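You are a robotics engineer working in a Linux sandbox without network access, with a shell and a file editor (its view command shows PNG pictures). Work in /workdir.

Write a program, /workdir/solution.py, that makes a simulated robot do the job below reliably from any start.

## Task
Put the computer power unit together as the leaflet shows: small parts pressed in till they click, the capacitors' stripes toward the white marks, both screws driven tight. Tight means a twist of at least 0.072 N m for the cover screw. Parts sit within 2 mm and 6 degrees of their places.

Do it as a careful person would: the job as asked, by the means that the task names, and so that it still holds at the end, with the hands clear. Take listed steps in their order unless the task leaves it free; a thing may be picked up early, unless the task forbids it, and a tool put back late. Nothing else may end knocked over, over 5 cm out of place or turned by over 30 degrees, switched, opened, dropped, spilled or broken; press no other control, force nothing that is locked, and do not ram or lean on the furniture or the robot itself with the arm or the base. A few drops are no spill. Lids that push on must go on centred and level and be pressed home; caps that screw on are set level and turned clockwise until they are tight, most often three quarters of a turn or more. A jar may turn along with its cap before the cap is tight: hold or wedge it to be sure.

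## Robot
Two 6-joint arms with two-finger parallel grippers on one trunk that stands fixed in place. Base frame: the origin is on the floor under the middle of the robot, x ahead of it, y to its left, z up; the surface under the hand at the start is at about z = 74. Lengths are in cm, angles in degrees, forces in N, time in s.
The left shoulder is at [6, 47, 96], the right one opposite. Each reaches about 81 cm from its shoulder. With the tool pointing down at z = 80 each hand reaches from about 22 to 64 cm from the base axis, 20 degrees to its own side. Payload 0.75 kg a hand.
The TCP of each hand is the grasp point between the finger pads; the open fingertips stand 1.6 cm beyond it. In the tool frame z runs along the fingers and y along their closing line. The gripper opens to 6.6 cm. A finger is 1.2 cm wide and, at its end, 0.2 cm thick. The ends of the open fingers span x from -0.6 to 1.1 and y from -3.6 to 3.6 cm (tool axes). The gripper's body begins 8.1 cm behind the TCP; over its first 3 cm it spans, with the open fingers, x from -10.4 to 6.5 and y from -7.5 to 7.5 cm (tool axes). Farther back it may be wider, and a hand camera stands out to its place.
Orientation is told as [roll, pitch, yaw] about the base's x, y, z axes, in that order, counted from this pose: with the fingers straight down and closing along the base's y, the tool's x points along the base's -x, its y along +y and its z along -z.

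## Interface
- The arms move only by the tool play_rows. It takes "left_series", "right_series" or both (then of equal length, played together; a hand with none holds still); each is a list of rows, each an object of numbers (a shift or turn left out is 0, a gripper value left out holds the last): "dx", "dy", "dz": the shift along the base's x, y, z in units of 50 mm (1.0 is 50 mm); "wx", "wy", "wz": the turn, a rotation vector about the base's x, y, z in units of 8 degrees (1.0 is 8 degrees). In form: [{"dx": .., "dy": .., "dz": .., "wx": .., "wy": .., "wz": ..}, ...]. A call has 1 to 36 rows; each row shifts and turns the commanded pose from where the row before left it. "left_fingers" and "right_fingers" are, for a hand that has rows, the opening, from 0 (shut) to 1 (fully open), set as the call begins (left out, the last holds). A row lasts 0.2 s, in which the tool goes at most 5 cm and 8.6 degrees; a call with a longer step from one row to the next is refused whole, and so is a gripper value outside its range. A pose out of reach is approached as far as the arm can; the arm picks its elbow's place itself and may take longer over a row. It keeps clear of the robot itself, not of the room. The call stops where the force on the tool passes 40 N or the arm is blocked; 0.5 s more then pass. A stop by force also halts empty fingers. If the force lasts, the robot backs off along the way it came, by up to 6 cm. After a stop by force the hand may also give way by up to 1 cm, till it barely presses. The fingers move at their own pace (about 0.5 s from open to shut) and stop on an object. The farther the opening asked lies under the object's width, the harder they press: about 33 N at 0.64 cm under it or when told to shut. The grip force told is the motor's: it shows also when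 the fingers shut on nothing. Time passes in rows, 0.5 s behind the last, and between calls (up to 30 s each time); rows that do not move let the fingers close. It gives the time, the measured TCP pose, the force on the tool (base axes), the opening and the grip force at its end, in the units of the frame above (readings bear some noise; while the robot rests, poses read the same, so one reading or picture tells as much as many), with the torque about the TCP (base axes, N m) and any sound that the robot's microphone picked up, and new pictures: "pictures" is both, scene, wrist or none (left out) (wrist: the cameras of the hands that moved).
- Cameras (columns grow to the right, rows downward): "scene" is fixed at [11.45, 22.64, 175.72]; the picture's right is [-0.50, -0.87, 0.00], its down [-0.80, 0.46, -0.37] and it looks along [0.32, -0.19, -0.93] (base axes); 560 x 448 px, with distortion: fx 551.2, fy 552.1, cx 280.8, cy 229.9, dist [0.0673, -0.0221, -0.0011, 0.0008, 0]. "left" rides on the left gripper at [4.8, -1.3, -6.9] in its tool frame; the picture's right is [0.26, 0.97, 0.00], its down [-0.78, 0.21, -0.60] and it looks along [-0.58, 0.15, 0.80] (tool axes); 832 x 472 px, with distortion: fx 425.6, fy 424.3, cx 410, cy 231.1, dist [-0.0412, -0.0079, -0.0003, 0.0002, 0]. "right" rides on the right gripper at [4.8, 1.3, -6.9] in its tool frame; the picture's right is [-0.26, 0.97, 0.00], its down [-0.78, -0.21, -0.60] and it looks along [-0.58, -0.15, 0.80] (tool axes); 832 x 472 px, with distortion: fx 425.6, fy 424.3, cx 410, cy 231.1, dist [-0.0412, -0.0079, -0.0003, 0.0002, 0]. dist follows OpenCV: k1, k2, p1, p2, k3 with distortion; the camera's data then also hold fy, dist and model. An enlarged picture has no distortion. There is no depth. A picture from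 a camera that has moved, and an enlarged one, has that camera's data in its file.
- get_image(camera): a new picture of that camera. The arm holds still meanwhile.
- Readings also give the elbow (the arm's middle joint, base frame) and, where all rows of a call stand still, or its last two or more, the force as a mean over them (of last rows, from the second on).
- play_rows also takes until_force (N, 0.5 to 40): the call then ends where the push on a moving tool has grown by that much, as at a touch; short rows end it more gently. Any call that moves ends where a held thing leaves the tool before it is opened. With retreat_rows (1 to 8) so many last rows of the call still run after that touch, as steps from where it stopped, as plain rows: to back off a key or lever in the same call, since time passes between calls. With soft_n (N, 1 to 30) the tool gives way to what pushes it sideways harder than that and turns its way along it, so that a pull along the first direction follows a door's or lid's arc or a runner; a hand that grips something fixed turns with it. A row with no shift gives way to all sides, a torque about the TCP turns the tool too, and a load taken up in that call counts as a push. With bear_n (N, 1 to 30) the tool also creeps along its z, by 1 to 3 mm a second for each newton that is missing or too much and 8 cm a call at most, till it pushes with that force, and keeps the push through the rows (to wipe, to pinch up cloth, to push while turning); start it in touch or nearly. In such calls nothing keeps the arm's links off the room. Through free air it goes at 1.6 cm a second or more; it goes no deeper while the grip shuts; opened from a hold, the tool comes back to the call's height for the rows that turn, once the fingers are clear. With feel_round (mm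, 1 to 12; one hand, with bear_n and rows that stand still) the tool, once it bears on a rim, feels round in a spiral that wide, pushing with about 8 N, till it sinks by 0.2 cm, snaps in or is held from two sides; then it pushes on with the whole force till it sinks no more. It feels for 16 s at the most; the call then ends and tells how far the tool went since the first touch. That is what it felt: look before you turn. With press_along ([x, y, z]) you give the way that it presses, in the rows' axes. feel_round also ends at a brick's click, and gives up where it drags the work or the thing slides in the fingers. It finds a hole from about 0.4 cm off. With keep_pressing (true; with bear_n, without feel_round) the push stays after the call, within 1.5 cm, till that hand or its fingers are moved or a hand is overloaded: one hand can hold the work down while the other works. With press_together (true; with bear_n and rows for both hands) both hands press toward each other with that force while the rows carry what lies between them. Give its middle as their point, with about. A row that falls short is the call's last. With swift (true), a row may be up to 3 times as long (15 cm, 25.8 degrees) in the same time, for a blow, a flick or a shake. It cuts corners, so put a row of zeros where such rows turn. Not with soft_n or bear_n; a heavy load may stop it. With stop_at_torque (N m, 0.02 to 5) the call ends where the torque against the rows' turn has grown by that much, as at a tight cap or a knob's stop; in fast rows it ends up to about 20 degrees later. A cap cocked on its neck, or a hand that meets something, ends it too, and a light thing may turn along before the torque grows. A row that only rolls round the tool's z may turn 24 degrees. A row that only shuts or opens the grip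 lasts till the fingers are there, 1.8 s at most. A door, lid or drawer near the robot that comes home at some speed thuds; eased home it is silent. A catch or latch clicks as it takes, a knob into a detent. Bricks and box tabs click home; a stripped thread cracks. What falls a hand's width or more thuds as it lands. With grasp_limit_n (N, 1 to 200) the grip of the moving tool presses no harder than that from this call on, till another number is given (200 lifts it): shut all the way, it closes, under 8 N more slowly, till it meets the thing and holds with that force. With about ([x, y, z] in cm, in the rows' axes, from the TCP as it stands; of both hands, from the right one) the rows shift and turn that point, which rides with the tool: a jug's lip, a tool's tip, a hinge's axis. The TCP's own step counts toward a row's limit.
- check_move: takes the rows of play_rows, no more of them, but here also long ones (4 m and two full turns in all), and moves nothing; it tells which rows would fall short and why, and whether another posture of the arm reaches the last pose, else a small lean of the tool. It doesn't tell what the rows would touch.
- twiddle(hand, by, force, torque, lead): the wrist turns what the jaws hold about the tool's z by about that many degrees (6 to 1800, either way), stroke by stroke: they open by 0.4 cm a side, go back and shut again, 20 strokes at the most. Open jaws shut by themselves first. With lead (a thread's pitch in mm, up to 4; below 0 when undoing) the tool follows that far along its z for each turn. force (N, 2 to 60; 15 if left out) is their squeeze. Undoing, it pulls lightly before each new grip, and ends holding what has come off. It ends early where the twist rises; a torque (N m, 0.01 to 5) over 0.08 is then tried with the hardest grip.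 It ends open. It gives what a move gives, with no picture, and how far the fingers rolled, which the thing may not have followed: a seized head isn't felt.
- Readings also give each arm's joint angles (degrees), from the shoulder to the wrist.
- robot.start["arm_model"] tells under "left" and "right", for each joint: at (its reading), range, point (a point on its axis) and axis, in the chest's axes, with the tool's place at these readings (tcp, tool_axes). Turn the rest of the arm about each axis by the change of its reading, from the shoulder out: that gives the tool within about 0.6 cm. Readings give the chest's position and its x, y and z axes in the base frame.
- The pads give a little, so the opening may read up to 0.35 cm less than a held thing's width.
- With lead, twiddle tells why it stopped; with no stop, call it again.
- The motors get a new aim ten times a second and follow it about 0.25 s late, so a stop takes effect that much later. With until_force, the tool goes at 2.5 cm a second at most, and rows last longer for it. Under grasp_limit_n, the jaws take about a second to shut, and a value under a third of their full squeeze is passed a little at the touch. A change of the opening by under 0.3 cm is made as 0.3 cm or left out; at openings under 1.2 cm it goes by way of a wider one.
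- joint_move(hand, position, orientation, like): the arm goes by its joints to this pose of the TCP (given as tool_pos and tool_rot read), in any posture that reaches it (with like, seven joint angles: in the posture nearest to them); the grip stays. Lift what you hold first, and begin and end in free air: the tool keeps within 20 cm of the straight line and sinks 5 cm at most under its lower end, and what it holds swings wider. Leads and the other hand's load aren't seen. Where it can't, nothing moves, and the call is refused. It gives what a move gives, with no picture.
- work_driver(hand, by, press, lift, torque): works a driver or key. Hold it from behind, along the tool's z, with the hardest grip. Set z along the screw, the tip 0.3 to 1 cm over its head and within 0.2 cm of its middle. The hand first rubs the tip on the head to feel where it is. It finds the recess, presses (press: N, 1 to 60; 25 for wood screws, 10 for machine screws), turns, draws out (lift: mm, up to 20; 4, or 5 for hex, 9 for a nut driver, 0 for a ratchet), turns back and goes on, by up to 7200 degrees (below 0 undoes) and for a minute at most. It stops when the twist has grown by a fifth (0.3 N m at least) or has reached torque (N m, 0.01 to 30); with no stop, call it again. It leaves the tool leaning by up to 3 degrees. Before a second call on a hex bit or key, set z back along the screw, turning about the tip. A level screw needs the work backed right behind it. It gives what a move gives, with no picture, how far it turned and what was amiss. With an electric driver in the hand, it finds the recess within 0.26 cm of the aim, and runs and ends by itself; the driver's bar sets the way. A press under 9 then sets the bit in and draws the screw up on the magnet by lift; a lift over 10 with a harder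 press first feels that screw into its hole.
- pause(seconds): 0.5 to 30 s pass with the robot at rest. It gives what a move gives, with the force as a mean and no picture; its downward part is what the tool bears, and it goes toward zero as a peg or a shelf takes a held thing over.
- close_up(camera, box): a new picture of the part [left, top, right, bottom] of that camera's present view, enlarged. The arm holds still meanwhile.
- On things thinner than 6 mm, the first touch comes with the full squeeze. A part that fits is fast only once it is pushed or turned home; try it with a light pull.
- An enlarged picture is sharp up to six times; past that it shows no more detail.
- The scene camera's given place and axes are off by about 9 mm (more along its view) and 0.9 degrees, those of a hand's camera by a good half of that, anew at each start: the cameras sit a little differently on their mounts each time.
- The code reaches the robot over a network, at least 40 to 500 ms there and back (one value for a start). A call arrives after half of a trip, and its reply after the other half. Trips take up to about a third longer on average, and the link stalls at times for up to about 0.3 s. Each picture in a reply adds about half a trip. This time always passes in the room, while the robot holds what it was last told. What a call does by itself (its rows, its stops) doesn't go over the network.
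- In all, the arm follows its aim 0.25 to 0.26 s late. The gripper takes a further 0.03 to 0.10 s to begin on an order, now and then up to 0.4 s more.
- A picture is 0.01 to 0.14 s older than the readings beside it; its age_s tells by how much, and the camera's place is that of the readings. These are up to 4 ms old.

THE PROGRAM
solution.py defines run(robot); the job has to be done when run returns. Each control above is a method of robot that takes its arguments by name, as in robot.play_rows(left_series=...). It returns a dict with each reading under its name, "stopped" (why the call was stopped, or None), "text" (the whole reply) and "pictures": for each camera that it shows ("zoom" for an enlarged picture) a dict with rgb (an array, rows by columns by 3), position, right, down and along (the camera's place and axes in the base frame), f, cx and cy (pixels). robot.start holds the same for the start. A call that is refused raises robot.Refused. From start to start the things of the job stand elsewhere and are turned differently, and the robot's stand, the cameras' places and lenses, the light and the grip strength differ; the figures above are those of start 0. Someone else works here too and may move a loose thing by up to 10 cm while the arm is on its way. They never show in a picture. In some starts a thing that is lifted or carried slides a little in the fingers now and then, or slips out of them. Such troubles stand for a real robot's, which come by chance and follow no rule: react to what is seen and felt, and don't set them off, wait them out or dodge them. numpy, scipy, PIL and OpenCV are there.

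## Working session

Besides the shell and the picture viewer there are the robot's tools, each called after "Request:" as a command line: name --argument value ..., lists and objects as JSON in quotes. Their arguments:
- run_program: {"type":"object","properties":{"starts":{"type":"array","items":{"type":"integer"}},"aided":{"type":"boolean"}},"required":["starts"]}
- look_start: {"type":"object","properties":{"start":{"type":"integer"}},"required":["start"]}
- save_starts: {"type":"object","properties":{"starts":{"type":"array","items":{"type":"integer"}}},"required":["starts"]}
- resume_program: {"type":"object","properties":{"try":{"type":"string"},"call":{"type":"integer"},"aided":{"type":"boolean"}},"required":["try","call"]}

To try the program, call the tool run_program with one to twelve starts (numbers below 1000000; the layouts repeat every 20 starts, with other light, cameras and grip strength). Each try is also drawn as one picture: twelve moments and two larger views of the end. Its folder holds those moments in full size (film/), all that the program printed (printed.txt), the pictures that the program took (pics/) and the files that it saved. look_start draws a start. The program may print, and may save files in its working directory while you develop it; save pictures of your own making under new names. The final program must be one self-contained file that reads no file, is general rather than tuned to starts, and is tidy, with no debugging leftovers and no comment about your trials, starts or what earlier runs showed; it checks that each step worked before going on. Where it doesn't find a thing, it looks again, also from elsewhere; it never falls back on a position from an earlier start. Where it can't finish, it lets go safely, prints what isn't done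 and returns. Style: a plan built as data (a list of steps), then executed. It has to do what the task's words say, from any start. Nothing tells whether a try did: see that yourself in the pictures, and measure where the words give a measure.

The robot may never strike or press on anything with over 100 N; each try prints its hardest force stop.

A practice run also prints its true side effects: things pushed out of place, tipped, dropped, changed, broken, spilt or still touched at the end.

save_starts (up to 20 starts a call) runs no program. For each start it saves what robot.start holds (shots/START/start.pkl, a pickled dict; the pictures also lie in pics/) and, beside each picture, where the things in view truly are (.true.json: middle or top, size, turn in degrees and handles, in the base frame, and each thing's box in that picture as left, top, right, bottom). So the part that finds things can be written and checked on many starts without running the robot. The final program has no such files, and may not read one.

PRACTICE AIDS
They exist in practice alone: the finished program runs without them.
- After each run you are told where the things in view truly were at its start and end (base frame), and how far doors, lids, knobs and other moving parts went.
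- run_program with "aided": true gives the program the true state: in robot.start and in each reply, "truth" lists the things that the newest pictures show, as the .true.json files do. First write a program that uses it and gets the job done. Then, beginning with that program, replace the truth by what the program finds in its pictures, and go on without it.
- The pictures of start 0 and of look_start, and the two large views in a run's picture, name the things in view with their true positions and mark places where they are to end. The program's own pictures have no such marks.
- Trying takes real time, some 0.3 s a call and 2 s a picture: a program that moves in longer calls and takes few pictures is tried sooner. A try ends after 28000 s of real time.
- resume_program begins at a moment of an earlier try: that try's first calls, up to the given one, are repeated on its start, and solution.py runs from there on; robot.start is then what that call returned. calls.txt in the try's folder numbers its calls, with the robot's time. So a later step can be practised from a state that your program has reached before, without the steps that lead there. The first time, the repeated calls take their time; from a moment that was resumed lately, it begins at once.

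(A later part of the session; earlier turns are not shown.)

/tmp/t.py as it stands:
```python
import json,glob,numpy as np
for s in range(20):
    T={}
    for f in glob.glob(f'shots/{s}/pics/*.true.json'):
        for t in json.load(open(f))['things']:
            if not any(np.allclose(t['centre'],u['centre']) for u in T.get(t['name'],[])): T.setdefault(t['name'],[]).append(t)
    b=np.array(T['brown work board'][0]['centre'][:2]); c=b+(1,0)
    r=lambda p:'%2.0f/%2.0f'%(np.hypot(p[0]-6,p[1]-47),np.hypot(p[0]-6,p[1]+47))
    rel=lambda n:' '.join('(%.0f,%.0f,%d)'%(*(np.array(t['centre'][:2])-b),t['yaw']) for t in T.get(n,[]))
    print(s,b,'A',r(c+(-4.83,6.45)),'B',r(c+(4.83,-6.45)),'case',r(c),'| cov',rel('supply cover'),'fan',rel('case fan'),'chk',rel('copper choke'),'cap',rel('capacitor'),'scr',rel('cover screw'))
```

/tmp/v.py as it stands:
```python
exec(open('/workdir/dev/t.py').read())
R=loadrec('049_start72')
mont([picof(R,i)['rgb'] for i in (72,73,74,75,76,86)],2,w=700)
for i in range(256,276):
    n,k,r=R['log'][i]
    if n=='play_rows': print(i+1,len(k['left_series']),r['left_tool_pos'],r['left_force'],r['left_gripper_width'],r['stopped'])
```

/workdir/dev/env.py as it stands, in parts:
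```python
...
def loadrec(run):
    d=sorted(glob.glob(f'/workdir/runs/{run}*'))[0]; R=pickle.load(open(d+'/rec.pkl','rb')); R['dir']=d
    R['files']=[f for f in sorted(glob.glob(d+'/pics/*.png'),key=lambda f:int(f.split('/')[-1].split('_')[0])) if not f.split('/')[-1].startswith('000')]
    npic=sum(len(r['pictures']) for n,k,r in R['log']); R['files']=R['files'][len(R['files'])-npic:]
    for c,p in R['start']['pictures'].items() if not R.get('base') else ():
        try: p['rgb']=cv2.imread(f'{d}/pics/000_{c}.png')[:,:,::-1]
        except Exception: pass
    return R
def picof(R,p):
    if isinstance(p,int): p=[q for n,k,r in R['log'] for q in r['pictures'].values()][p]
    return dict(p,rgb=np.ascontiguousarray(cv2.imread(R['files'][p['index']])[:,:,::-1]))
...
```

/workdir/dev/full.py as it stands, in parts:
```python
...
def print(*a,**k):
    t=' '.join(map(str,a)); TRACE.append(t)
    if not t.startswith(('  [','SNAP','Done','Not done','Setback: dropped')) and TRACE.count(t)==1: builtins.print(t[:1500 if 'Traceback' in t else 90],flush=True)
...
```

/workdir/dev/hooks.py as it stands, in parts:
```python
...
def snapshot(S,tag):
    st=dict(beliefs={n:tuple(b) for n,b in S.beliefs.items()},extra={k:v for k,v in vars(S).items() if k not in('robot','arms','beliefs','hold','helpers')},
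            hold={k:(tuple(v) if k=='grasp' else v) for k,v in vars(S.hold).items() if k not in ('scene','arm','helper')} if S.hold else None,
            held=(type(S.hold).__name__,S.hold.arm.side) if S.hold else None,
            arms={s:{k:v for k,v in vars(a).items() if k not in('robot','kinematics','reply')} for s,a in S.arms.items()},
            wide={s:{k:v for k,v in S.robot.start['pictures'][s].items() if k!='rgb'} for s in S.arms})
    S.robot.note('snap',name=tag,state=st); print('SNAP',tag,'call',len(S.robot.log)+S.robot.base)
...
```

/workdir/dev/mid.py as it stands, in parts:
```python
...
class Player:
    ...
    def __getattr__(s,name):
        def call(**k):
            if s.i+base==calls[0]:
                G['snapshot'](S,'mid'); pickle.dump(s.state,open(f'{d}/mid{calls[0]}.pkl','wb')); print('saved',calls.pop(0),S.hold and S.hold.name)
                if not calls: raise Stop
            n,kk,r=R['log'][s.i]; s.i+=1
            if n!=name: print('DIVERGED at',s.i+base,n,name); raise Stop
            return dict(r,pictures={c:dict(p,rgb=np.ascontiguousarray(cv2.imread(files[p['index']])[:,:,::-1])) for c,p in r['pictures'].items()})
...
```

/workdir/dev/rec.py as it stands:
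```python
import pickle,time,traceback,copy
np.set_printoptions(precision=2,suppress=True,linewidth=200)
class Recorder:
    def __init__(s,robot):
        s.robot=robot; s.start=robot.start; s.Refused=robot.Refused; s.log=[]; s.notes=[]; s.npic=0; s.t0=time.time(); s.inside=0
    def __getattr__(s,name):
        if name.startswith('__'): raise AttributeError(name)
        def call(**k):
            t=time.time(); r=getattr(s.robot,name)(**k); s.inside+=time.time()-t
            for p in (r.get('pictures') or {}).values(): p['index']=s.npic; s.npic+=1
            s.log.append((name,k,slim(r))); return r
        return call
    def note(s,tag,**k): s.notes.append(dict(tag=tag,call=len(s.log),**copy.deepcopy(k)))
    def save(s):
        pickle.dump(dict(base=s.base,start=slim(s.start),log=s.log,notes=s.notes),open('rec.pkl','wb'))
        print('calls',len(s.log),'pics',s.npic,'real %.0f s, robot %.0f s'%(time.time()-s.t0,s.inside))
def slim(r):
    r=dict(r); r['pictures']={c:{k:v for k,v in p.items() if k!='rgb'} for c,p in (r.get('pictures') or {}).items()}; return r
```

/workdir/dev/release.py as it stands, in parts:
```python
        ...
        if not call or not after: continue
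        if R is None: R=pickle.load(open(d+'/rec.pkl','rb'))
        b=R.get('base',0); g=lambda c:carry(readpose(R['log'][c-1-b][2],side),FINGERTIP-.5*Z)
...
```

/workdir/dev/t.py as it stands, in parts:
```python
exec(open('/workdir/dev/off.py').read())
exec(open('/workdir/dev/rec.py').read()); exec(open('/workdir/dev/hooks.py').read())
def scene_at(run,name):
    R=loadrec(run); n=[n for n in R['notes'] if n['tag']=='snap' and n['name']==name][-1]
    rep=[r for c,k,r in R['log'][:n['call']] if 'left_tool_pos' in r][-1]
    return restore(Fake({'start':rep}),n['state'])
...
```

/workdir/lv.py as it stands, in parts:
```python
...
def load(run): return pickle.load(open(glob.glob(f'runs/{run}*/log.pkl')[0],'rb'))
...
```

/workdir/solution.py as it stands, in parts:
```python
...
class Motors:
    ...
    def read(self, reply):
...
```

```bash
cd /workdir && cat > dev/same.py <<'EOF'
"""same.py RUN FIRST LAST : replays plan steps of a run offline with the present solution.py, comparing the calls."""
import sys,pickle,glob,json
run,first,last=sys.argv[1],int(sys.argv[2]),int(sys.argv[3])
d=sorted(glob.glob(f'/workdir/runs/{run}*'))[0]
G={'__name__':'x'}; exec(compile(open('/workdir/solution.py').read(),'sol','exec'),G)
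exec(open('/workdir/dev/rec.py').read(),G); exec(open('/workdir/dev/hooks.py').read(),G)
import cv2,numpy as np
R=pickle.load(open(d+'/rec.pkl','rb'))
files=[f for f in sorted(glob.glob(d+'/pics/*.png'),key=lambda f:int(f.split('/')[-1].split('_')[0])) if not f.split('/')[-1].startswith('000')]
files=files[len(files)-sum(len(r['pictures']) for n,k,r in R['log']):]
snap=([n for n in R['notes'] if n['tag']=='snap' and n['name']=='s%d'%(first-1)] or [None])[-1]
def flat(x):
    if isinstance(x,dict): return [v for k in sorted(x) for v in flat(x[k])]
    if isinstance(x,(list,tuple)): return [v for y in x for v in flat(y)]
    return [] if isinstance(x,str) else [float(x)]
class Stop(BaseException): pass
class Player:
    Refused=Exception; base=0; log=[]; worst=0
    def __init__(s):
        s.i=snap['call'] if snap else 0
        s.start=[r for c,k,r in R['log'][:s.i] if 'left_tool_pos' in r][-1] if snap else dict(R['start'],pictures={c:dict(p,rgb=np.zeros((472,832,3),np.uint8)) for c,p in R['start']['pictures'].items()})
    def __getattr__(s,name):
        def call(**k):
            n,kk,r=R['log'][s.i]; s.i+=1; a,b=flat(k),flat(kk)
            if n!=name or len(a)!=len(b): print('DIVERGED at',s.i,n,name); raise Stop
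            s.worst=max([s.worst,*np.abs(np.subtract(a,b))])
            return dict(r,pictures={c:dict(p,rgb=np.ascontiguousarray(cv2.imread(files[p['index']])[:,:,::-1])) for c,p in r['pictures'].items()})
        return call
P=Player(); S=G['restore'](P,snap['state']) if snap else G['Scene'](P)
try:
    for t,f,*a in G['PLAN'][first:last+1]: f(S,*a); print(t,P.i,'worst',P.worst,flush=True)
except Stop: pass
EOF
export OMP_NUM_THREADS=1 OPENBLAS_NUM_THREADS=1; (timeout 400 python3 dev/same.py 061_start128 0 5 > /tmp/a1.txt 2>&1 &); timeout 400 python3 dev/same.py 061_start128 11 15 2>&1 | tail; cat /tmp/a1.txt
```

```text
DIVERGED at 976 play_rows play_rows
look the bench over 63 worst 0
have the screws within reach 63 worst 0
```

```bash
cd /workdir && export OMP_NUM_THREADS=1 OPENBLAS_NUM_THREADS=1; sed 's#/workdir/solution.py#/tmp/before.py#' dev/same.py > /tmp/same_old.py; grep SNAP runs/061_start128/trace.txt | tr '\n' ' '; timeout 400 python3 /tmp/same_old.py 061_start128 11 15 2>&1 | tail; sleep 20; cat /tmp/a1.txt
cat > /tmp/cmp.py <<'EOF'
import re
s=open('/workdir/dev/same.py').read().replace("s.worst=max(","print(s.i,name,'%.5f'%max([0,*np.abs(np.subtract(a,b))]),file=sys.stderr); s.worst=max(")
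open('/tmp/same_n.py','w').write(s); open('/tmp/same_o.py','w').write(s.replace('/workdir/solution.py','/tmp/before.py'))
EOF
python3 /tmp/cmp.py; for v in n o; do timeout 200 python3 /tmp/same_$v.py 061_start128 14 15 > /tmp/o_$v.txt 2>&1; done; cmp /tmp/o_n.txt /tmp/o_o.txt; wc -l /tmp/o_n.txt; tail -2 /tmp/o_n.txt
```

```text
SNAP s0 call 63 SNAP s1 call 63 SNAP s2 call 162 SNAP s3 call 200 SNAP s4 call 318 SNAP s5 call 373 SNAP s6 call 455 SNAP s7 call 711 SNAP s8 call 834 SNAP s9 call 834 SNAP s10 call 918 SNAP s11 call 1242 SNAP s12 call 1626 SNAP s13 call 1781 SNAP s14 call 1964 SNAP s15 call 1989 DIVERGED at 976 play_rows play_rows
look the bench over 63 worst 0
have the screws within reach 63 worst 0
set the supply board on its pegs 162 worst 0
press in the fuse 200 worst 0
press in the choke 318 worst 0
press in the control card 373 worst 0
210 /tmp/o_n.txt
1989 play_rows 0.00000
put the driver back 1989 worst 0.0596932553068113
```

```bash
cd /workdir && rm -rf src_pre && cp -r src src_065 && python3 dev/mk.py
```

```text
(no output)
```

Request:
run_program --starts '[129,130,131,132,133,134,135,136,137,138,139,140]'

```text
start 129: the program ran to its end; ended at 2172 s after 1109 calls; force stops 0; side effects: none; picture: runs/065_start129/film.png
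truly, at the start (base frame, cm): supply board middle [53.5, 17.6, 78.6], turned -90.0 degrees; case fan middle [51.4, 34.7, 79.2], turned -159.0 degrees; supply cover middle [54.4, -25.4, 79.8], turned -90.0 degrees; ceramic fuse middle [36.0, 17.5, 76.3], turned -90.0 degrees; copper choke middle [43.3, 29.9, 75.8], turned 142.0 degrees; control card middle [36.0, 27.0, 77.8], turned -90.0 degrees; capacitor middle [34.0, 34.7, 76.3], turned 161.0 degrees; capacitor middle [44.3, 21.7, 76.3], turned -12.0 degrees; cover screw middle [41.6, -27.1, 75.5], turned -56.0 degrees; cover screw middle [34.8, -3.8, 75.5], turned -161.0 degrees; cross screwdriver middle [38.8, -30.9, 85.4], turned -115.0 degrees; steel supply case middle [48.5, 0.4, 79.3], turned -90.0 degrees; brown work board middle [47.5, 0.5, 78.3], turned -90.0 degrees
truly, at the end (base frame, cm): supply board middle [48.4, 1.2, 78.3], turned -90.0 degrees; case fan middle [51.4, 34.7, 79.2], turned -159.0 degrees; supply cover middle [54.4, -25.4, 79.8], turned -90.0 degrees; ceramic fuse middle [43.1, 2.6, 77.4], turned -90.0 degrees; copper choke middle [47.8, 4.2, 78.1], turned 90.0 degrees; control card middle [45.0, 0.3, 78.8], turned -90.0 degrees; capacitor middle [36.7, 11.2, 77.2], turned -63.0 degrees; capacitor middle [52.7, 0.4, 78.3], turned -89.0 degrees; cover screw middle [34.8, -3.8, 75.5], turned -161.0 degrees; cross screwdriver middle [38.8, -30.9, 85.4], turned -115.0 degrees
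Setback: the left hand was stopped on its way.
Setback: the capacitor 2 is not where it was.
Setback: the left hand was stopped short of its goal.
Could not press in the second capacitor: it takes too many moves.
calls 1109 pics 349 real 2692 s, robot 1972 s

start 130: the program ran to its end; ended at 2878 s after 1468 calls; force stops 0; side effects: none; picture: runs/065_start130/film.png
truly, at the start (base frame, cm): supply board middle [48.5, 22.6, 78.6], turned -90.0 degrees; case fan middle [33.2, 38.1, 79.2], turned 67.0 degrees; supply cover middle [47.5, -14.0, 79.8], turned -90.0 degrees; ceramic fuse middle [31.0, 22.5, 76.3], turned -90.0 degrees; copper choke middle [55.7, 33.3, 75.8], turned 145.0 degrees; control card middle [31.0, 32.0, 77.8], turned -90.0 degrees; capacitor middle [33.4, -4.5, 76.3], turned -128.0 degrees; capacitor middle [55.2, -0.6, 76.3], turned -39.0 degrees; cover screw middle [32.0, 10.7, 75.5], turned 115.0 degrees; cover screw middle [37.7, -9.8, 75.5], turned -28.0 degrees; cross screwdriver middle [33.8, -25.9, 85.4], turned -115.0 degrees; steel supply case middle [43.5, 5.4, 79.3], turned -90.0 degrees; brown work board middle [42.5, 5.5, 78.3], turned -90.0 degrees; power unit leaflet middle [72.3, 3.2, 87.3], turned -91.0 degrees
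truly, at the end (base frame, cm): supply cover middle [43.6, 5.4, 80.5], turned -90.0 degrees; cover screw middle [48.4, -1.0, 83.3], turned -37.0 degrees; cross screwdriver middle [33.3, -26.0, 85.4], turned -54.0 degrees
Setback: the capacitor 1 is not where it was.
calls 1468 pics 327 real 4233 s, robot 3566 s

start 131: the program ran to its end; ended at 2561 s after 1311 calls; force stops 0; side effects: none; picture: runs/065_start131/film.png
truly, at the start (base frame, cm): supply board middle [43.5, 27.6, 78.6], turned -90.0 degrees; case fan middle [52.0, 39.8, 79.2], turned 3.0 degrees; supply cover middle [42.5, -9.0, 79.8], turned -90.0 degrees; ceramic fuse middle [26.0, 27.5, 76.3], turned -90.0 degrees; copper choke middle [41.5, 44.1, 75.8], turned -170.0 degrees; control card middle [26.0, 37.0, 77.8], turned -90.0 degrees; capacitor middle [26.4, 42.1, 76.3], turned 83.0 degrees; capacitor middle [46.7, 46.3, 76.3], turned -99.0 degrees; cover screw middle [35.5, -18.4, 75.5], turned 143.0 degrees; cross screwdriver middle [28.8, -20.9, 85.4], turned -115.0 degrees; replacement battery middle [46.5, -63.5, 74.9], turned 2.0 degrees; steel supply case middle [38.5, 10.4, 79.3], turned -90.0 degrees; brown work board middle [37.5, 10.5, 78.3], turned -90.0 degrees
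truly, at the end (base frame, cm): case fan middle [36.3, 4.4, 79.4], turned -90.0 degrees; supply cover middle [38.5, 10.4, 80.5], turned -90.0 degrees; cross screwdriver middle [28.6, -20.7, 85.4], turned -80.0 degrees; replacement battery middle [46.5, -63.5, 74.9], turned 2.0 degrees
Setback: the left hand was stopped short of its goal.
calls 1311 pics 292 real 3890 s, robot 3327 s

start 132: the program ran to its end; ended at 3431 s after 1804 calls; force stops 0; side effects: none; picture: runs/065_start132/film.png
truly, at the start (base frame, cm): supply board middle [53.5, 17.6, 78.6], turned -90.0 degrees; case fan middle [52.7, 37.8, 79.2], turned 86.0 degrees; supply cover middle [52.5, -19.0, 79.8], turned -90.0 degrees; ceramic fuse middle [36.0, 17.5, 76.3], turned -90.0 degrees; copper choke middle [38.0, 6.5, 75.8], turned 85.0 degrees; control card middle [36.0, 27.0, 77.8], turned -90.0 degrees; capacitor middle [44.2, 34.4, 76.3], turned 72.0 degrees; capacitor middle [35.5, 1.0, 76.3], turned 13.0 degrees; cover screw middle [35.4, -24.0, 75.5], turned -102.0 degrees; cross screwdriver middle [38.8, -30.9, 85.4], turned -115.0 degrees; steel supply case middle [48.5, 0.4, 79.3], turned -90.0 degrees; brown work board middle [47.5, 0.5, 78.3], turned -90.0 degrees
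truly, at the end (base frame, cm): supply cover middle [48.6, 0.6, 80.5], turned -90.0 degrees; cross screwdriver middle [38.3, -31.0, 85.4], turned -45.0 degrees
Setback: the choke is not where it was.
calls 1804 pics 430 real 4731 s, robot 3957 s

start 133: the program ran to its end; ended at 3964 s after 1990 calls; force stops 0; side effects: none; picture: runs/065_start133/film.png
truly, at the start (base frame, cm): supply board middle [43.5, 17.6, 78.6], turned -90.0 degrees; case fan middle [34.4, 36.6, 79.2], turned 103.0 degrees; supply cover middle [42.5, -19.0, 79.8], turned -90.0 degrees; ceramic fuse middle [26.0, 17.5, 76.3], turned -90.0 degrees; copper choke middle [41.2, 35.5, 75.8], turned -150.0 degrees; control card middle [26.0, 27.0, 77.8], turned -90.0 degrees; capacitor middle [37.9, 31.2, 76.3], turned -62.0 degrees; capacitor middle [25.8, 2.9, 76.3], turned -95.0 degrees; cover screw middle [26.4, -2.8, 75.5], turned 168.0 degrees; cover screw middle [25.7, -23.2, 75.5], turned 82.0 degrees; steel supply case middle [38.5, 0.4, 79.3], turned -90.0 degrees; brown work board middle [37.5, 0.5, 78.3], turned -90.0 degrees; power unit leaflet middle [68.6, 1.3, 87.3], turned -96.0 degrees
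truly, at the end (base frame, cm): supply cover middle [38.5, 0.5, 80.5], turned -90.0 degrees; cover screw middle [33.7, 6.8, 83.3], turned -60.0 degrees; cover screw middle [43.3, -6.0, 83.3], turned -155.0 degrees; cross screwdriver middle [28.5, -30.6, 85.4], turned -82.0 degrees
Setback: the capacitor 1 is not where it was.
Setback: the screw 2 has not gone down.
calls 1990 pics 402 real 5848 s, robot 5079 s

start 134: the program ran to its end; ended at 3529 s after 1721 calls; force stops 0; side effects: none; picture: runs/065_start134/film.png
truly, at the start (base frame, cm): supply board middle [38.5, 22.6, 78.6], turned -90.0 degrees; case fan middle [35.0, 43.4, 79.2], turned -110.0 degrees; supply cover middle [37.6, -22.3, 79.8], turned 70.0 degrees; ceramic fuse middle [21.0, 22.5, 76.3], turned -90.0 degrees; copper choke middle [30.8, 33.1, 75.8], turned -151.0 degrees; control card middle [21.0, 32.0, 77.8], turned -90.0 degrees; capacitor middle [23.2, 11.6, 76.3], turned 134.0 degrees; capacitor middle [22.7, 6.8, 76.3], turned 139.0 degrees; cover screw middle [44.0, 4.8, 75.5], turned -98.0 degrees; cover screw middle [21.3, -1.5, 75.5], turned -158.0 degrees; steel supply case middle [33.5, 5.4, 79.3], turned -90.0 degrees; brown work board middle [32.5, 5.5, 78.3], turned -90.0 degrees; cross screwdriver middle [23.8, -25.9, 85.4], turned -115.0 degrees; power unit leaflet middle [61.2, 6.4, 87.3], turned -86.0 degrees
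truly, at the end (base frame, cm): supply cover middle [33.5, 5.5, 80.5], turned -90.0 degrees; cover screw middle [28.7, 11.9, 83.3], turned 86.0 degrees; cover screw middle [38.3, -1.0, 83.3], turned 19.0 degrees; cross screwdriver middle [23.5, -25.6, 85.4], turned -83.0 degrees; replacement battery middle [41.5, -68.5, 74.9], turned 2.0 degrees
calls 1721 pics 414 real 4918 s, robot 4084 s

start 135: the program ran to its end; ended at 3039 s after 1588 calls; force stops 0; side effects: none; picture: runs/065_start135/film.png
truly, at the start (base frame, cm): supply board middle [48.5, 17.6, 78.6], turned -90.0 degrees; case fan middle [55.8, 32.0, 79.2], turned -9.0 degrees; supply cover middle [43.4, -17.6, 79.8], turned 83.0 degrees; ceramic fuse middle [31.0, 17.5, 76.3], turned -90.0 degrees; copper choke middle [36.5, 22.4, 76.1], turned 108.0 degrees; control card middle [31.0, 27.0, 77.8], turned -90.0 degrees; capacitor middle [42.8, 29.7, 76.3], turned 163.0 degrees; capacitor middle [53.6, 1.5, 76.3], turned 153.0 degrees; cover screw middle [29.3, 20.7, 75.5], turned -61.0 degrees; cover screw middle [29.8, -13.8, 75.5], turned -153.0 degrees; steel supply case middle [43.5, 0.4, 79.3], turned -90.0 degrees; brown work board middle [42.5, 0.5, 78.3], turned -90.0 degrees; cross screwdriver middle [33.8, -30.9, 85.4], turned -114.0 degrees; power unit leaflet middle [73.4, 2.1, 87.3], turned -89.0 degrees
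truly, at the end (base frame, cm): supply cover middle [43.4, 0.5, 80.5], turned -90.0 degrees; cover screw middle [48.3, -5.9, 83.3], turned -29.0 degrees; cross screwdriver middle [33.6, -31.1, 85.4], turned -94.0 degrees
Setback: the left hand was stopped on its way.
calls 1588 pics 347 real 4357 s, robot 3743 s

start 136: the program ran to its end; ended at 3110 s after 1377 calls; force stops 0; side effects: none; picture: runs/065_start136/film.png
truly, at the start (base frame, cm): supply board middle [43.5, 22.6, 78.6], turned -90.0 degrees; case fan middle [50.7, 33.7, 79.2], turned -164.0 degrees; supply cover middle [42.5, -21.8, 79.8], turned -118.0 degrees; ceramic fuse middle [26.0, 22.5, 76.3], turned -90.0 degrees; copper choke middle [34.4, 29.4, 75.8], turned -91.0 degrees; control card middle [26.0, 32.0, 77.8], turned -90.0 degrees; capacitor middle [26.2, -10.4, 76.3], turned 51.0 degrees; capacitor middle [31.6, 34.7, 76.3], turned 85.0 degrees; cover screw middle [28.0, -15.6, 75.5], turned -163.0 degrees; cover screw middle [27.9, -3.0, 75.5], turned -163.0 degrees; cross screwdriver middle [28.8, -25.9, 85.4], turned -114.0 degrees; steel supply case middle [38.5, 5.4, 79.3], turned -90.0 degrees; brown work board middle [37.5, 5.5, 78.3], turned -90.0 degrees; power unit leaflet middle [68.0, 7.4, 87.3], turned -86.0 degrees
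truly, at the end (base frame, cm): supply board middle [38.5, 6.2, 78.3], turned -90.0 degrees; case fan middle [36.3, -0.5, 79.4], turned -90.0 degrees; supply cover middle [38.5, 5.5, 80.5], turned 89.0 degrees; cover screw middle [43.3, -0.9, 83.3], turned -63.0 degrees; cover screw middle [33.8, 12.0, 83.3], turned -63.0 degrees; cross screwdriver middle [28.8, -25.8, 85.4], turned -102.0 degrees
calls 1377 pics 319 real 4440 s, robot 3724 s

start 137: the program ran to its end; ended at 3257 s after 1823 calls; force stops 1, the hardest at 40 N; side effects: none; picture: runs/065_start137/film.png
truly, at the start (base frame, cm): supply board middle [53.5, 17.6, 78.6], turned -90.0 degrees; case fan middle [60.7, 34.7, 79.2], turned 128.0 degrees; supply cover middle [52.5, -19.0, 79.8], turned -90.0 degrees; ceramic fuse middle [36.0, 17.5, 76.3], turned -90.0 degrees; copper choke middle [44.1, 30.1, 75.8], turned 158.0 degrees; control card middle [36.0, 27.0, 77.8], turned -90.0 degrees; capacitor middle [60.2, 8.2, 76.3], turned 35.0 degrees; capacitor middle [52.1, 32.6, 76.3], turned -31.0 degrees; cover screw middle [34.9, -21.4, 75.5], turned -108.0 degrees; cover screw middle [45.4, -28.7, 75.5], turned -36.0 degrees; cross screwdriver middle [38.8, -30.9, 85.4], turned -115.0 degrees; steel supply case middle [48.5, 0.4, 79.3], turned -90.0 degrees; brown work board middle [47.5, 0.5, 78.3], turned -90.0 degrees
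truly, at the end (base frame, cm): case fan middle [46.3, -5.5, 79.4], turned -90.0 degrees; supply cover middle [48.5, 0.5, 80.5], turned -90.0 degrees; cross screwdriver middle [38.8, -30.8, 85.4], turned -113.0 degrees
Setback: the choke is not where it was.
Setback: the capacitor 1 has not clicked.
calls 1823 pics 395 real 4729 s, robot 4021 s

start 138: the program ran to its end; ended at 6043 s after 2948 calls; force stops 0; side effects: none; picture: runs/065_start138/film.png
truly, at the start (base frame, cm): supply board middle [53.5, 17.6, 78.6], turned -90.0 degrees; case fan middle [37.6, 32.1, 79.2], turned 94.0 degrees; supply cover middle [52.5, -19.0, 79.8], turned -90.0 degrees; ceramic fuse middle [36.0, 17.5, 76.3], turned -90.0 degrees; copper choke middle [51.8, 33.6, 75.8], turned -117.0 degrees; control card middle [36.0, 27.0, 77.8], turned -90.0 degrees; capacitor middle [35.9, -1.5, 76.3], turned 162.0 degrees; capacitor middle [40.4, 11.2, 76.3], turned 118.0 degrees; cover screw middle [43.1, -11.5, 75.5], turned -23.0 degrees; cover screw middle [41.4, -21.3, 75.5], turned -11.0 degrees; cross screwdriver middle [38.8, -30.9, 85.4], turned -115.0 degrees; steel supply case middle [48.5, 0.4, 79.3], turned -90.0 degrees; brown work board middle [47.5, 0.5, 78.3], turned -90.0 degrees; power unit leaflet middle [75.7, -10.8, 87.3], turned -94.0 degrees
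truly, at the end (base frame, cm): supply cover middle [48.5, 0.5, 80.5], turned -90.0 degrees; cover screw middle [53.3, -6.0, 83.3], turned 158.0 degrees; cross screwdriver middle [38.8, -30.8, 85.4], turned -95.0 degrees
Setback: the choke is not where it was.
Setback: the cover has slipped.
Setback: the cover is not to be found.
Setback: the fingers get no grip on the screw 2.
Setback: the screw 2 is not where it was.
calls 2948 pics 709 real 6782 s, robot 5646 s

start 139: the program ran to its end; ended at 2906 s after 1508 calls; force stops 0; side effects: none; picture: runs/065_start139/film.png
truly, at the start (base frame, cm): supply board middle [48.5, 17.6, 78.6], turned -90.0 degrees; case fan middle [50.3, 28.2, 79.2], turned -172.0 degrees; supply cover middle [47.2, -22.5, 79.8], turned 115.0 degrees; ceramic fuse middle [31.0, 17.5, 76.3], turned -90.0 degrees; copper choke middle [30.7, 8.3, 75.8], turned 53.0 degrees; control card middle [31.0, 27.0, 77.8], turned -90.0 degrees; capacitor middle [43.0, 36.1, 76.3], turned -68.0 degrees; capacitor middle [38.3, 32.5, 76.3], turned 40.0 degrees; cover screw middle [41.6, 10.9, 75.5], turned -123.0 degrees; cover screw middle [29.6, -21.5, 75.5], turned -139.0 degrees; cross screwdriver middle [33.8, -30.9, 85.4], turned -114.0 degrees; steel supply case middle [43.5, 0.4, 79.3], turned -90.0 degrees; brown work board middle [42.5, 0.5, 78.3], turned -90.0 degrees
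truly, at the end (base frame, cm): supply cover middle [43.5, 0.4, 80.5], turned 90.0 degrees; cross screwdriver middle [33.7, -31.1, 85.4], turned -85.0 degrees
calls 1508 pics 330 real 4297 s, robot 3602 s

start 140: the program ran to its end; ended at 3285 s after 1663 calls; force stops 0; side effects: none; picture: runs/065_start140/film.png
truly, at the start (base frame, cm): supply board middle [48.5, 22.6, 78.6], turned -90.0 degrees; case fan middle [35.4, 37.4, 79.2], turned 164.0 degrees; supply cover middle [47.4, -17.9, 79.8], turned 69.0 degrees; ceramic fuse middle [31.0, 22.5, 76.3], turned -90.0 degrees; copper choke middle [43.6, 37.6, 75.8], turned -58.0 degrees; control card middle [31.0, 32.0, 77.8], turned -90.0 degrees; capacitor middle [32.5, -3.2, 76.3], turned 76.0 degrees; capacitor middle [52.4, 41.1, 76.3], turned -55.0 degrees; cover screw middle [37.7, -4.1, 75.5], turned -167.0 degrees; cover screw middle [35.2, -19.8, 75.5], turned 155.0 degrees; cross screwdriver middle [33.8, -25.9, 85.4], turned -115.0 degrees; steel supply case middle [43.5, 5.4, 79.3], turned -90.0 degrees; brown work board middle [42.5, 5.5, 78.3], turned -90.0 degrees; power unit leaflet middle [72.1, 3.7, 87.3], turned -86.0 degrees
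truly, at the end (base frame, cm): supply board middle [43.4, 6.3, 78.3], turned -90.0 degrees; case fan middle [29.8, 38.9, 76.4], turned 64.0 degrees; supply cover middle [46.5, -20.8, 79.8], turned 69.0 degrees; ceramic fuse middle [38.1, 7.6, 77.5], turned -90.0 degrees; copper choke middle [42.8, 9.2, 78.1], turned 91.0 degrees; control card middle [40.0, 5.3, 78.8], turned -90.0 degrees; capacitor middle [47.7, 8.9, 78.3], turned -93.0 degrees; capacitor middle [47.7, 5.4, 78.3], turned -89.0 degrees; cover screw middle [31.1, 2.5, 75.5], turned 175.0 degrees; cover screw middle [35.1, -19.8, 75.5], turned 155.0 degrees; cross screwdriver middle [33.8, -25.9, 85.4], turned -115.0 degrees
Setback: the fingers did not close on the screw 2.
Setback: the choke has slid in the fingers.
Setback: the left hand was stopped on its way.
Setback: the fan does not come up.
Setback: the fan is not to be found.
Could not slide in the fan: the fan is not to be found.
calls 1663 pics 506 real 3516 s, robot 2555 s
```

```bash
cd /workdir; awk '/SNAP s6/{f=1} f' runs/065_start129/trace.txt | grep 'PLAN\|FETCH\|Setback\|picked\|examined\|False:\|MADE\|fallen' | cut -c1-210
```

```text
  [450 t839] examined capacitor 2 (-14.19 32.34 1.14|-84 -59 -83)
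  [453 t858] PLAN capacitor 2 left lean 45>45 w2.2 final False to (-10.30 33.01 0.00|0 0 80) cpu 15
  [465 t882] picked capacitor 2 opening 2.05 True slide [ 0.02 -0.    0.04 -0.22  0.41 -0.02]
  [484 t917] examined capacitor 2 (-10.42 32.82 0.10|0 1 80)
  [487 t921] FETCH capacitor 2 left (-10.62 32.68 4.10|172 53 -1) w2.1 span 2.1
  [498 t941] picked capacitor 2 opening 2.05 True slide [ 0.01 -0.01  0.04  0.85  0.58  0.61]
  [518 t970] examined capacitor 2 (-10.28 33.19 0.11|1 0 122)
  [521 t974] FETCH capacitor 2 left (-9.96 33.02 4.10|-44 -174 -0) w2.1 span 2.1
  [536 t1000] picked capacitor 2 opening 2.05 True slide [-0.11 -0.05  0.07 -1.36 -0.16 -1.76]
  [555 t1034] examined capacitor 2 (-10.46 33.10 0.14|0 0 -20)
  [558 t1038] FETCH capacitor 2 left (-10.58 33.35 4.14|-152 96 1) w2.1 span 2.1
  [572 t1072] picked capacitor 2 opening 2.05 True slide [-0.05  0.05 -0.06 -0.33  0.81 -0.04]
  [592 t1112] examined capacitor 2 (-10.55 33.10 0.12|0 1 60)
  [595 t1116] FETCH capacitor 2 left (-10.78 33.04 4.12|178 24 -1) w2.1 span 2.1
  [608 t1138] picked capacitor 2 opening 2.05 True slide [ 0.03 -0.03 -0.03  0.05  0.99 -0.05]
  [627 t1166] examined capacitor 2 (-10.36 33.00 0.12|0 1 80)
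  [630 t1169] FETCH capacitor 2 left (-10.54 32.84 4.12|-171 -55 1) w2.1 span 2.1
  [643 t1192] picked capacitor 2 opening 2.05 True slide [-0.05  0.05 -0.05  0.36  0.47 -0.22]
  [662 t1219] examined capacitor 2 (-10.34 32.98 0.11|1 0 100)
  [665 t1222] FETCH capacitor 2 left (-10.06 32.80 4.11|-54 -171 0) w2.1 span 2.1
  [684 t1256] picked capacitor 2 opening 2.05 True slide [-0.03 -0.03  0.14 -1.11  0.59 -2.18]
  [703 t1287] examined capacitor 2 (-10.41 33.06 0.11|0 1 -1)
  [706 t1291] FETCH capacitor 2 left (-10.11 32.89 4.11|-48 -173 -0) w2.1 span 2.1
  [722 t1321] picked capacitor 2 opening 2.05 True slide [-0.07  0.04  0.01  1.18  0.38 -0.07]
  [741 t1356] examined capacitor 2 (-10.38 33.06 0.11|-0 1 141)
  [744 t1360] FETCH capacitor 2 left (-10.41 33.39 4.10|133 -121 1) w2.1 span 2.1
  [756 t1383] picked capacitor 2 opening 2.05 True slide [ 0.04 -0.03 -0.11 -0.03 -0.92  0.2 ]
  [776 t1422] examined capacitor 2 (-10.13 32.98 0.14|0 0 -119)
  [779 t1426] FETCH capacitor 2 left (-10.06 33.23 4.14|-111 141 0) w2.1 span 2.1
  [791 t1455] picked capacitor 2 opening 2.05 True slide [ 0.02  0.01 -0.11 -0.5  -0.11 -0.11]
  [811 t1492] examined capacitor 2 (-10.35 32.99 0.13|0 0 -1)
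  [814 t1496] FETCH capacitor 2 left (-10.55 33.20 4.13|-166 70 0) w2.1 span 2.1
  [827 t1529] picked capacitor 2 opening 2.05 True slide [-0.03  0.03 -0.04 -0.16  1.01  0.18]
  [847 t1570] examined capacitor 2 (-10.42 33.16 0.12|0 1 60)
  [850 t1573] FETCH capacitor 2 left (-10.65 33.09 4.13|-178 -23 1) w2.1 span 2.1
Setback: the capacitor 2 is not where it was.
  [861 t1588] fallen capacitor 2 False False up False cpu 9
  [869 t1613] examined capacitor 2 (-2.50 32.02 1.08|-108 -31 -114)
  [872 t1620] FETCH capacitor 2 left (-1.98 32.32 2.37|174 46 0) w2.2 span 2.2
  [884 t1645] picked capacitor 2 opening 2.05 True slide [-0.1  -0.    0.08 -0.61  0.36  0.03]
  [904 t1684] examined capacitor 2 (-8.27 33.84 1.23|1 -93 -16)
  [907 t1707] PLAN capacitor 2 left lean 45>48 w2.2 final False to (-10.30 32.99 0.00|0 0 -80) cpu 17
Setback: the capacitor 2 is not where it was.
  [919 t1737] fallen capacitor 2 True (-12.22 34.57 1.12|79 58 66) up [ 0.98 -0.19 -0.  ] cpu 15
  [927 t1762] examined capacitor 2 (-8.28 33.83 1.15|-72 -63 60)
  [930 t1781] PLAN capacitor 2 left lean 37>53 w2.2 final False to (-10.59 10.59 0.00|0 0 -60) cpu 16
  [938 t1803] PLAY left False: left hand out of reach, approached as far as the arm can: row 7 (row 7: joint 6 at its end (1 is at the shoulder); short by 0.4 cm and 1.0 degrees)
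Setback: the left hand was stopped short of its goal.
  [947 t1821] examined capacitor 2 (-8.34 33.83 1.14|-83 -54 71)
  [949 t1821] PLAN capacitor 2 left lean 0>0 w4.0 final False to (-10.32 30.99 1.08|-89 11 9) cpu 15
  [959 t1857] picked capacitor 2 opening 3.88 True slide [-0.04  0.02 -0.01  0.2   0.11  0.26]
  [976 t1882] examined capacitor 2 (-9.90 30.74 1.14|-88 21 20)
  [979 t1903] PLAN capacitor 2 left lean 45>45 w2.2 final False to (-10.59 10.59 0.00|0 0 -40) cpu 16
  [992 t1933] picked capacitor 2 opening 2.05 True slide [ 0.05  0.11  0.07 -0.53 -0.41  1.77]
  [1009 t1962] examined capacitor 2 (-10.56 10.49 0.13|0 1 -41)
  [1012 t1966] FETCH capacitor 2 left (-10.36 10.20 4.12|-85 -158 -0) w2.1 span 2.1
  [1023 t1987] picked capacitor 2 opening 2.05 True slide [-0.03  0.01  0.12  0.95  0.16  0.08]
  [1042 t2020] examined capacitor 2 (-10.64 10.64 0.12|-1 -1 180)
  [1045 t2024] FETCH capacitor 2 left (-10.47 10.82 4.12|-68 166 0) w2.1 span 2.1
  [1058 t2054] picked capacitor 2 opening 2.05 True slide [ 0.01  0.01  0.12 -0.47  0.2   0.59]
  [1079 t2092] examined capacitor 2 (-10.69 10.60 0.10|0 1 -40)
  [1082 t2096] FETCH capacitor 2 left (-10.77 10.85 4.10|-147 103 1) w2.1 span 2.1
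  [1095 t2128] picked capacitor 2 opening 2.05 True slide [ 0.08 -0.03  0.04 -0.1   0.39  0.21]
```

```bash
cd /workdir && awk '/SNAP s7/{f=1} f' runs/065_start140/trace.txt | grep -v 'trim left' | head -64 | cut -c1-230
```

```text
SNAP s7 call 744
Done: press in the second capacitor.
  [747 t1541] travel left (-7.83 30.11 26.43|-27 -154 -6) q [ 22   7  93  -1 104   3] cpu 0.1
  [748 t1541] look lw reg 0.81/491 pic 213
  [750 t1546] travel left (-14.19 33.08 18.14|29 165 -3) q [ 21 -25 140  -1  53   2] cpu 0.1
  [752 t1546] look lwz reg 0.80/945 fan 0.90/326 (-8.01 31.85 -0.11|0 -0 -105) pic 215
  [752 t1546] examined fan (-7.09 31.93 -0.02|0 -0 -105)
  [755 t1550] PLAN fan left lean 15>15 w2.5 final True to (-1.27 -5.92 2.53|-0 0 0) cpu 0
  [756 t1556] travel left (-7.19 32.45 11.10|101 -134 14) q [  8   5 127  18  52  71] cpu 0.1
  [758 t1556] look lwz reg 0.81/354 fan 0.70/263 (-7.99 31.87 -0.09|1 -0 -106) pic 217
  [761 t1562] look lz reg 0.80/165 fan 0.78/138 (-7.99 31.87 -0.07|1 -0 -106) pic 218
  [767 t1576] PLAY left False: stopped in row 11 (left hand): the held thing left the tool; the commanded pose is now the measured one
Setback: the fan does not come up.
  [768 t1577] FORGET fan
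  [770 t1582] travel left (-9.46 32.52 24.90|110 -125 39) q [  1 -21 128  27  65  75] cpu 0.1
  [772 t1582] look lwz reg 0.81/844 pic 220
  [774 t1588] travel left (-16.05 31.18 22.37|-27 163 -19) q [ 24 -36 140   3  57  43] cpu 0.1
  [776 t1588] look lwz reg 0.77/992 pic 222
  [776 t1588] fallen fan False False up False cpu 3
  [778 t1596] travel left (-9.85 33.18 18.22|85 -139 36) q [ -2 -10 132  31  62  46] cpu 0.1
  [779 t1596] look lw reg 0.73/301 pic 223
  [781 t1600] travel left (-11.55 31.19 16.88|85 -139 36) q [  2 -12 136  33  58  48] cpu 0.1
  [782 t1600] look lw reg 0.78/364 pic 224
  [784 t1605] travel left (-3.24 31.22 16.39|85 -138 36) q [  2   4 120  32  59  48] cpu 0.1
  [785 t1605] look lw reg 0.80/368 pic 225
  [787 t1611] travel left (-11.14 43.86 16.57|59 -149 31) q [-22  -1 125  21  75  13] cpu 0.1
  [788 t1611] look lw reg 0.69/124 pic 226
  [790 t1616] travel left (-2.68 43.72 16.61|59 -148 31) q [-17  12 107  22  78  19] cpu 0.1
  [791 t1616] look lw reg 0.72/149 pic 227
  [793 t1622] travel left (-9.67 20.35 16.49|5 -155 21) q [ 25  12 107  23  77  20] cpu 0.1
  [794 t1622] look lw reg 0.78/653 pic 228
  [796 t1626] travel left (-1.86 20.05 16.47|31 -154 26) q [20 20 96 26 76 34] cpu 0.1
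  [797 t1626] look lw reg 0.80/885 pic 229
  [799 t1632] travel left (6.64 31.65 16.59|59 -148 31) q [ 1 25 87 27 77 37] cpu 0.1
  [800 t1632] look lw reg 0.88/227 pic 230
  [803 t1637] travel left (6.65 43.62 16.53|59 -148 31) q [-13  28  83  23  85  26] cpu 0.1
  [804 t1637] look lw reg 0.76/98 pic 232
  [806 t1643] travel left (7.23 20.53 16.62|32 -154 26) q [16 35 70 25 87 35] cpu 0.1
  [807 t1643] look lw reg 0.84/525 pic 233
  [809 t1648] travel left (14.95 30.35 16.60|110 -125 40) q [ 3 28 82 28 60 75] cpu 0.1
  [810 t1648] look lw reg 0.81/242 pic 234
  [812 t1654] travel left (-8.54 4.82 16.57|55 -147 12) q [43 26 85 24 74 77] cpu 0.1
  [813 t1654] look lw reg 0.80/1053 pic 235
  [815 t1661] travel left (14.52 41.43 16.56|133 -107 42) q [-8 24 90 28 54 81] cpu 0.1
  [816 t1661] look lw reg 0.70/131 pic 236
  [818 t1668] travel left (-2.92 7.47 16.73|86 -138 36) q [ 37  17 100  28  48  85] cpu 0.1
  [819 t1668] look lw reg 0.74/1328 pic 237
  [821 t1673] travel left (14.51 18.46 16.37|110 -125 39) q [17 32 76 24 56 90] cpu 0.1
  [822 t1673] look lw reg 0.79/367 pic 238
  [824 t1677] travel left (6.32 7.25 16.59|86 -138 36) q [31 31 77 27 58 83] cpu 0.1
  [825 t1677] look lw reg 0.75/1313 pic 239
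  [827 t1682] travel left (14.44 6.36 16.66|110 -125 40) q [ 30  42  58  19  59 107] cpu 0.1
  [828 t1682] look lw reg 0.71/988 pic 240
  [830 t1687] travel left (-8.06 -6.58 16.64|80 -137 16) q [ 52  37  64  22  71 107] cpu 0.1
  [831 t1687] look lw reg 0.75/1246 pic 241
  [833 t1691] travel left (0.44 -6.15 16.70|103 -122 22) q [ 46  44  52  20  70 123] cpu 0.1
  [834 t1691] look lw reg 0.75/1361 pic 242
  [836 t1695] travel left (6.01 -5.80 16.71|111 -125 40) q [ 45  43  55  11  55 125] cpu 0.1
  [837 t1695] look lw reg 0.77/1052 pic 243
  [839 t1699] travel left (14.20 -2.76 16.21|127 -97 53) q [ 39  46  55  15  42 136] cpu 0.1
  [840 t1699] look lw reg 0.77/418 pic 244
  [842 t1706] travel left (-11.77 -16.93 16.54|86 -138 36) q [ 64  43  55  12  56 124] cpu 0.1
  [843 t1706] look lw reg 0.81/480 pic 245
  [845 t1709] travel left (-2.65 -14.34 16.57|104 -115 49) q [ 55  41  63  19  40 129] cpu 0.1
```

```bash
cd /workdir && cat > /tmp/a.py <<'EOF'
exec(open('/workdir/dev/t.py').read())
R=loadrec('065_start140')
ims=[cv2.resize(picof(R,k)['rgb'],(624,354)) for k in (216,218,219,221)]
cv2.imwrite('/workdir/v/a.png',np.vstack([np.hstack(ims[i:i+2]) for i in (0,2)])[...,::-1])
for i in range(760,770):
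    n,k,r=R['log'][i]; print(i+1,n,len(k.get('left_series',[])),k.get('left_fingers'),r.get('time'),r.get('left_tool_pos'),r.get('left_gripper_width'),r.get('left_finger_force'),r.get('left_force'),[l for l in r['text'].split('\n') if 'heard' in l or 'stopped' in l])
EOF
rm -f v/a.png; python3 /tmp/a.py; (export OMP_NUM_THREADS=1 OPENBLAS_NUM_THREADS=1; python3 dev/mid.py 065_start129 484 > /tmp/mid.txt 2>&1 &)
```

```text
761 close_up 0 None None None None None None []
762 play_rows 4 None 1564.6 [35.42, 37.87, 83.96] 4.59 0.1 [-0.6, 0.6, 1.8] []
763 play_rows 4 None 1566.3 [35.51, 37.97, 83.9] 4.59 0.0 [0.4, -1.2, 1.3] []
764 play_rows 7 None 1568.5 [35.4, 37.95, 83.06] 4.59 0.0 [-2.4, 0.7, 1.2] []
765 play_rows 4 None 1570.2 [35.39, 37.94, 82.9] 4.59 0.0 [2.0, -0.6, 1.4] []
766 play_rows 5 0.0 1572.3 [35.43, 37.93, 82.89] 2.44 32.2 [-2.3, 1.3, 1.1] []
767 play_rows 11 None 1575.5 [35.18, 38.06, 85.68] 0.0 22.6 [0.4, -0.6, 1.0] ['stopped in row 11 (left hand): the held thing left the tool; the commanded pose is now the measured one']
768 play_rows 3 0.0 1577.0 [35.18, 38.06, 85.67] 0.0 23.2 [-0.7, 0.2, 1.0] []
769 check_move 7 None None None None None None []
770 play_rows 16 1.0 1581.8 [32.89, 38.21, 99.92] 6.59 0.1 [7.6, -0.9, 0.9] []
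```

View /workdir/v/a.png

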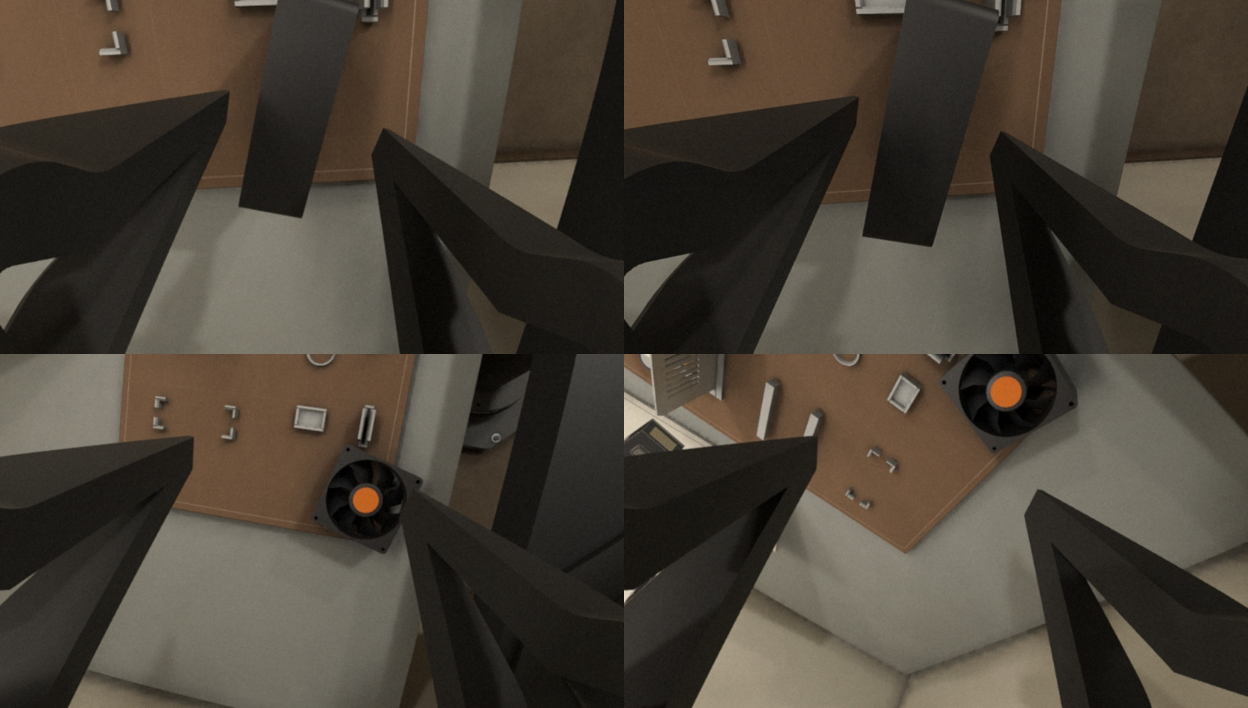

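```bash
cd /workdir && sleep 25; cat /tmp/mid.txt; grep -n 'False:' runs/065_start129/trace.txt | cut -c1-250; python3 - <<'EOF'
exec(open('/workdir/dev/t.py').read())
R=loadrec('065_start129')
for i in range(484,490):
    n,k,r=R['log'][i]; print(i+1,n,r['text'][:300].replace('\n',' | ') if n=='check_move' else '')
EOF
grep -n "def may_reach" -A22 src/e_arm.py; sed -n 78,112p src/f_terrain.py
```

```text
saved 484 None
39:  [83 t158] PLAY left False: stopped in row 5 (left hand): the held thing left the tool; the commanded pose is now the measured one
482:  [938 t1803] PLAY left False: left hand out of reach, approached as far as the arm can: row 7 (row 7: joint 6 at its end (1 is at the shoulder); short by 0.4 cm and 1.0 degrees)
485 play_rows 
486 check_move every row is in reach
487 check_move every row is in reach
488 play_rows 
489 get_image 
490 close_up 
122:    def may_reach(self, joints):
123-        """Whether the robot finds this posture clear of its own body."""
124-        tools = [self.kinematics.forward(q) for q in np.linspace(self.joints, joints, 8)]
125-        rows = [as_row(gap(start, end)) for start, end in zip(tools, tools[1:])]
126-        return "robot's body" not in self.robot.check_move(**{self.side + '_series': rows})['text']
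127-
128-
129-class Arm(Motors):
130-    """An arm in the world's axes. A Kalman filter learns, from each look, where the hand truly is.
131-
132-    Its state holds four errors of six numbers each: of the robot's stand, of the
133-    joint readings, of the hand on the wrist, and a small rest that wanders as the arm moves.
134-    """
135-
136-    def __init__(self, robot, side):
137-        self.errors, self.stand = np.zeros(24), np.eye(4)
138-        self.doubt = spread_of(1.5, 1.5, 1, 0.4, 0.4, 2, *[2.0] * 6, *[0.12] * 3, *[0.7] * 3, *WANDER)
139-        self.reading, self.failed_poses = None, []
140-        super().__init__(robot, side)
141-        self.mount = self.told_mount = inverse(self.reading) @ camera_pose(robot.start['pictures'][side])
142-
143-    def locate(self, reading):
144-        before = self.reading
        points = outline[:, :3] @ np.swapaxes(tools[:, :3, :3], 1, 2) + tools[:, None, :3, 3]
        return self.room(points, outline[:, 3].astype(int) + extra).min(1)

    def forearm_clearance(self, arm, joints):
        """For each of a stack of postures, the forearm's least room over the terrain and off the wall."""
        swing, upper = np.radians(arm.kinematics.sense * joints[:, 0]), np.radians(joints[:, 1] + UPPER_ARM_BEND)
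        lower = np.radians(joints[:, 1] + joints[:, 2])
        along = np.linspace(0.0, FOREARM, 8)
        out = UPPER_ARM * np.sin(upper)[:, None] + np.sin(lower)[:, None] * along
        up = UPPER_ARM * np.cos(upper)[:, None] + np.cos(lower)[:, None] * along
        points = np.stack([out * np.cos(swing)[:, None], out * np.sin(swing)[:, None], up - 2.0], -1)
        points = carry(arm.ends()[0], points + arm.kinematics.shoulder)
        return np.minimum(self.room(points, 6), SIDE_WALL - 11 - points[..., 1]).min(1)

    def in_sight(self, eyes, target):
        """Whether the target can be seen from each of these places."""
        rays = eyes - target
        steps = np.arange(1.0, 20.0, 0.2)[:, None, None] * rays / np.linalg.norm(rays, axis=1, keepdims=True) + target
        return (steps[..., 2] > self.heights[self.cells(steps)]).all(0)


def strain(joints):
    """How awkward postures are; infinite where the arm cannot hold them or steer well."""
    with np.errstate(invalid='ignore'):
        slack = np.minimum(joints - JOINT_LOW, JOINT_HIGH - joints).min(-1)
        stretch = joints[..., 2] - UPPER_ARM_BEND
        usable = (slack > 3) & (stretch > 14) & (joints[..., 4] > 12)
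        cost = (np.maximum(35 - stretch, 0) / 20)**2 + (np.maximum(24 - stretch, 0) / 3.5)**2
        cost += (joints[..., 3] / 150)**2
        cost += (np.maximum(15 - slack, 0) / 12)**2 + (np.maximum(30 - joints[..., 4], 0) / 18)**2
    return np.where(usable, cost, np.inf)


def eased(count):
    return (1 - np.cos(np.linspace(0, np.pi, count + 1)[1:])) / 2
```

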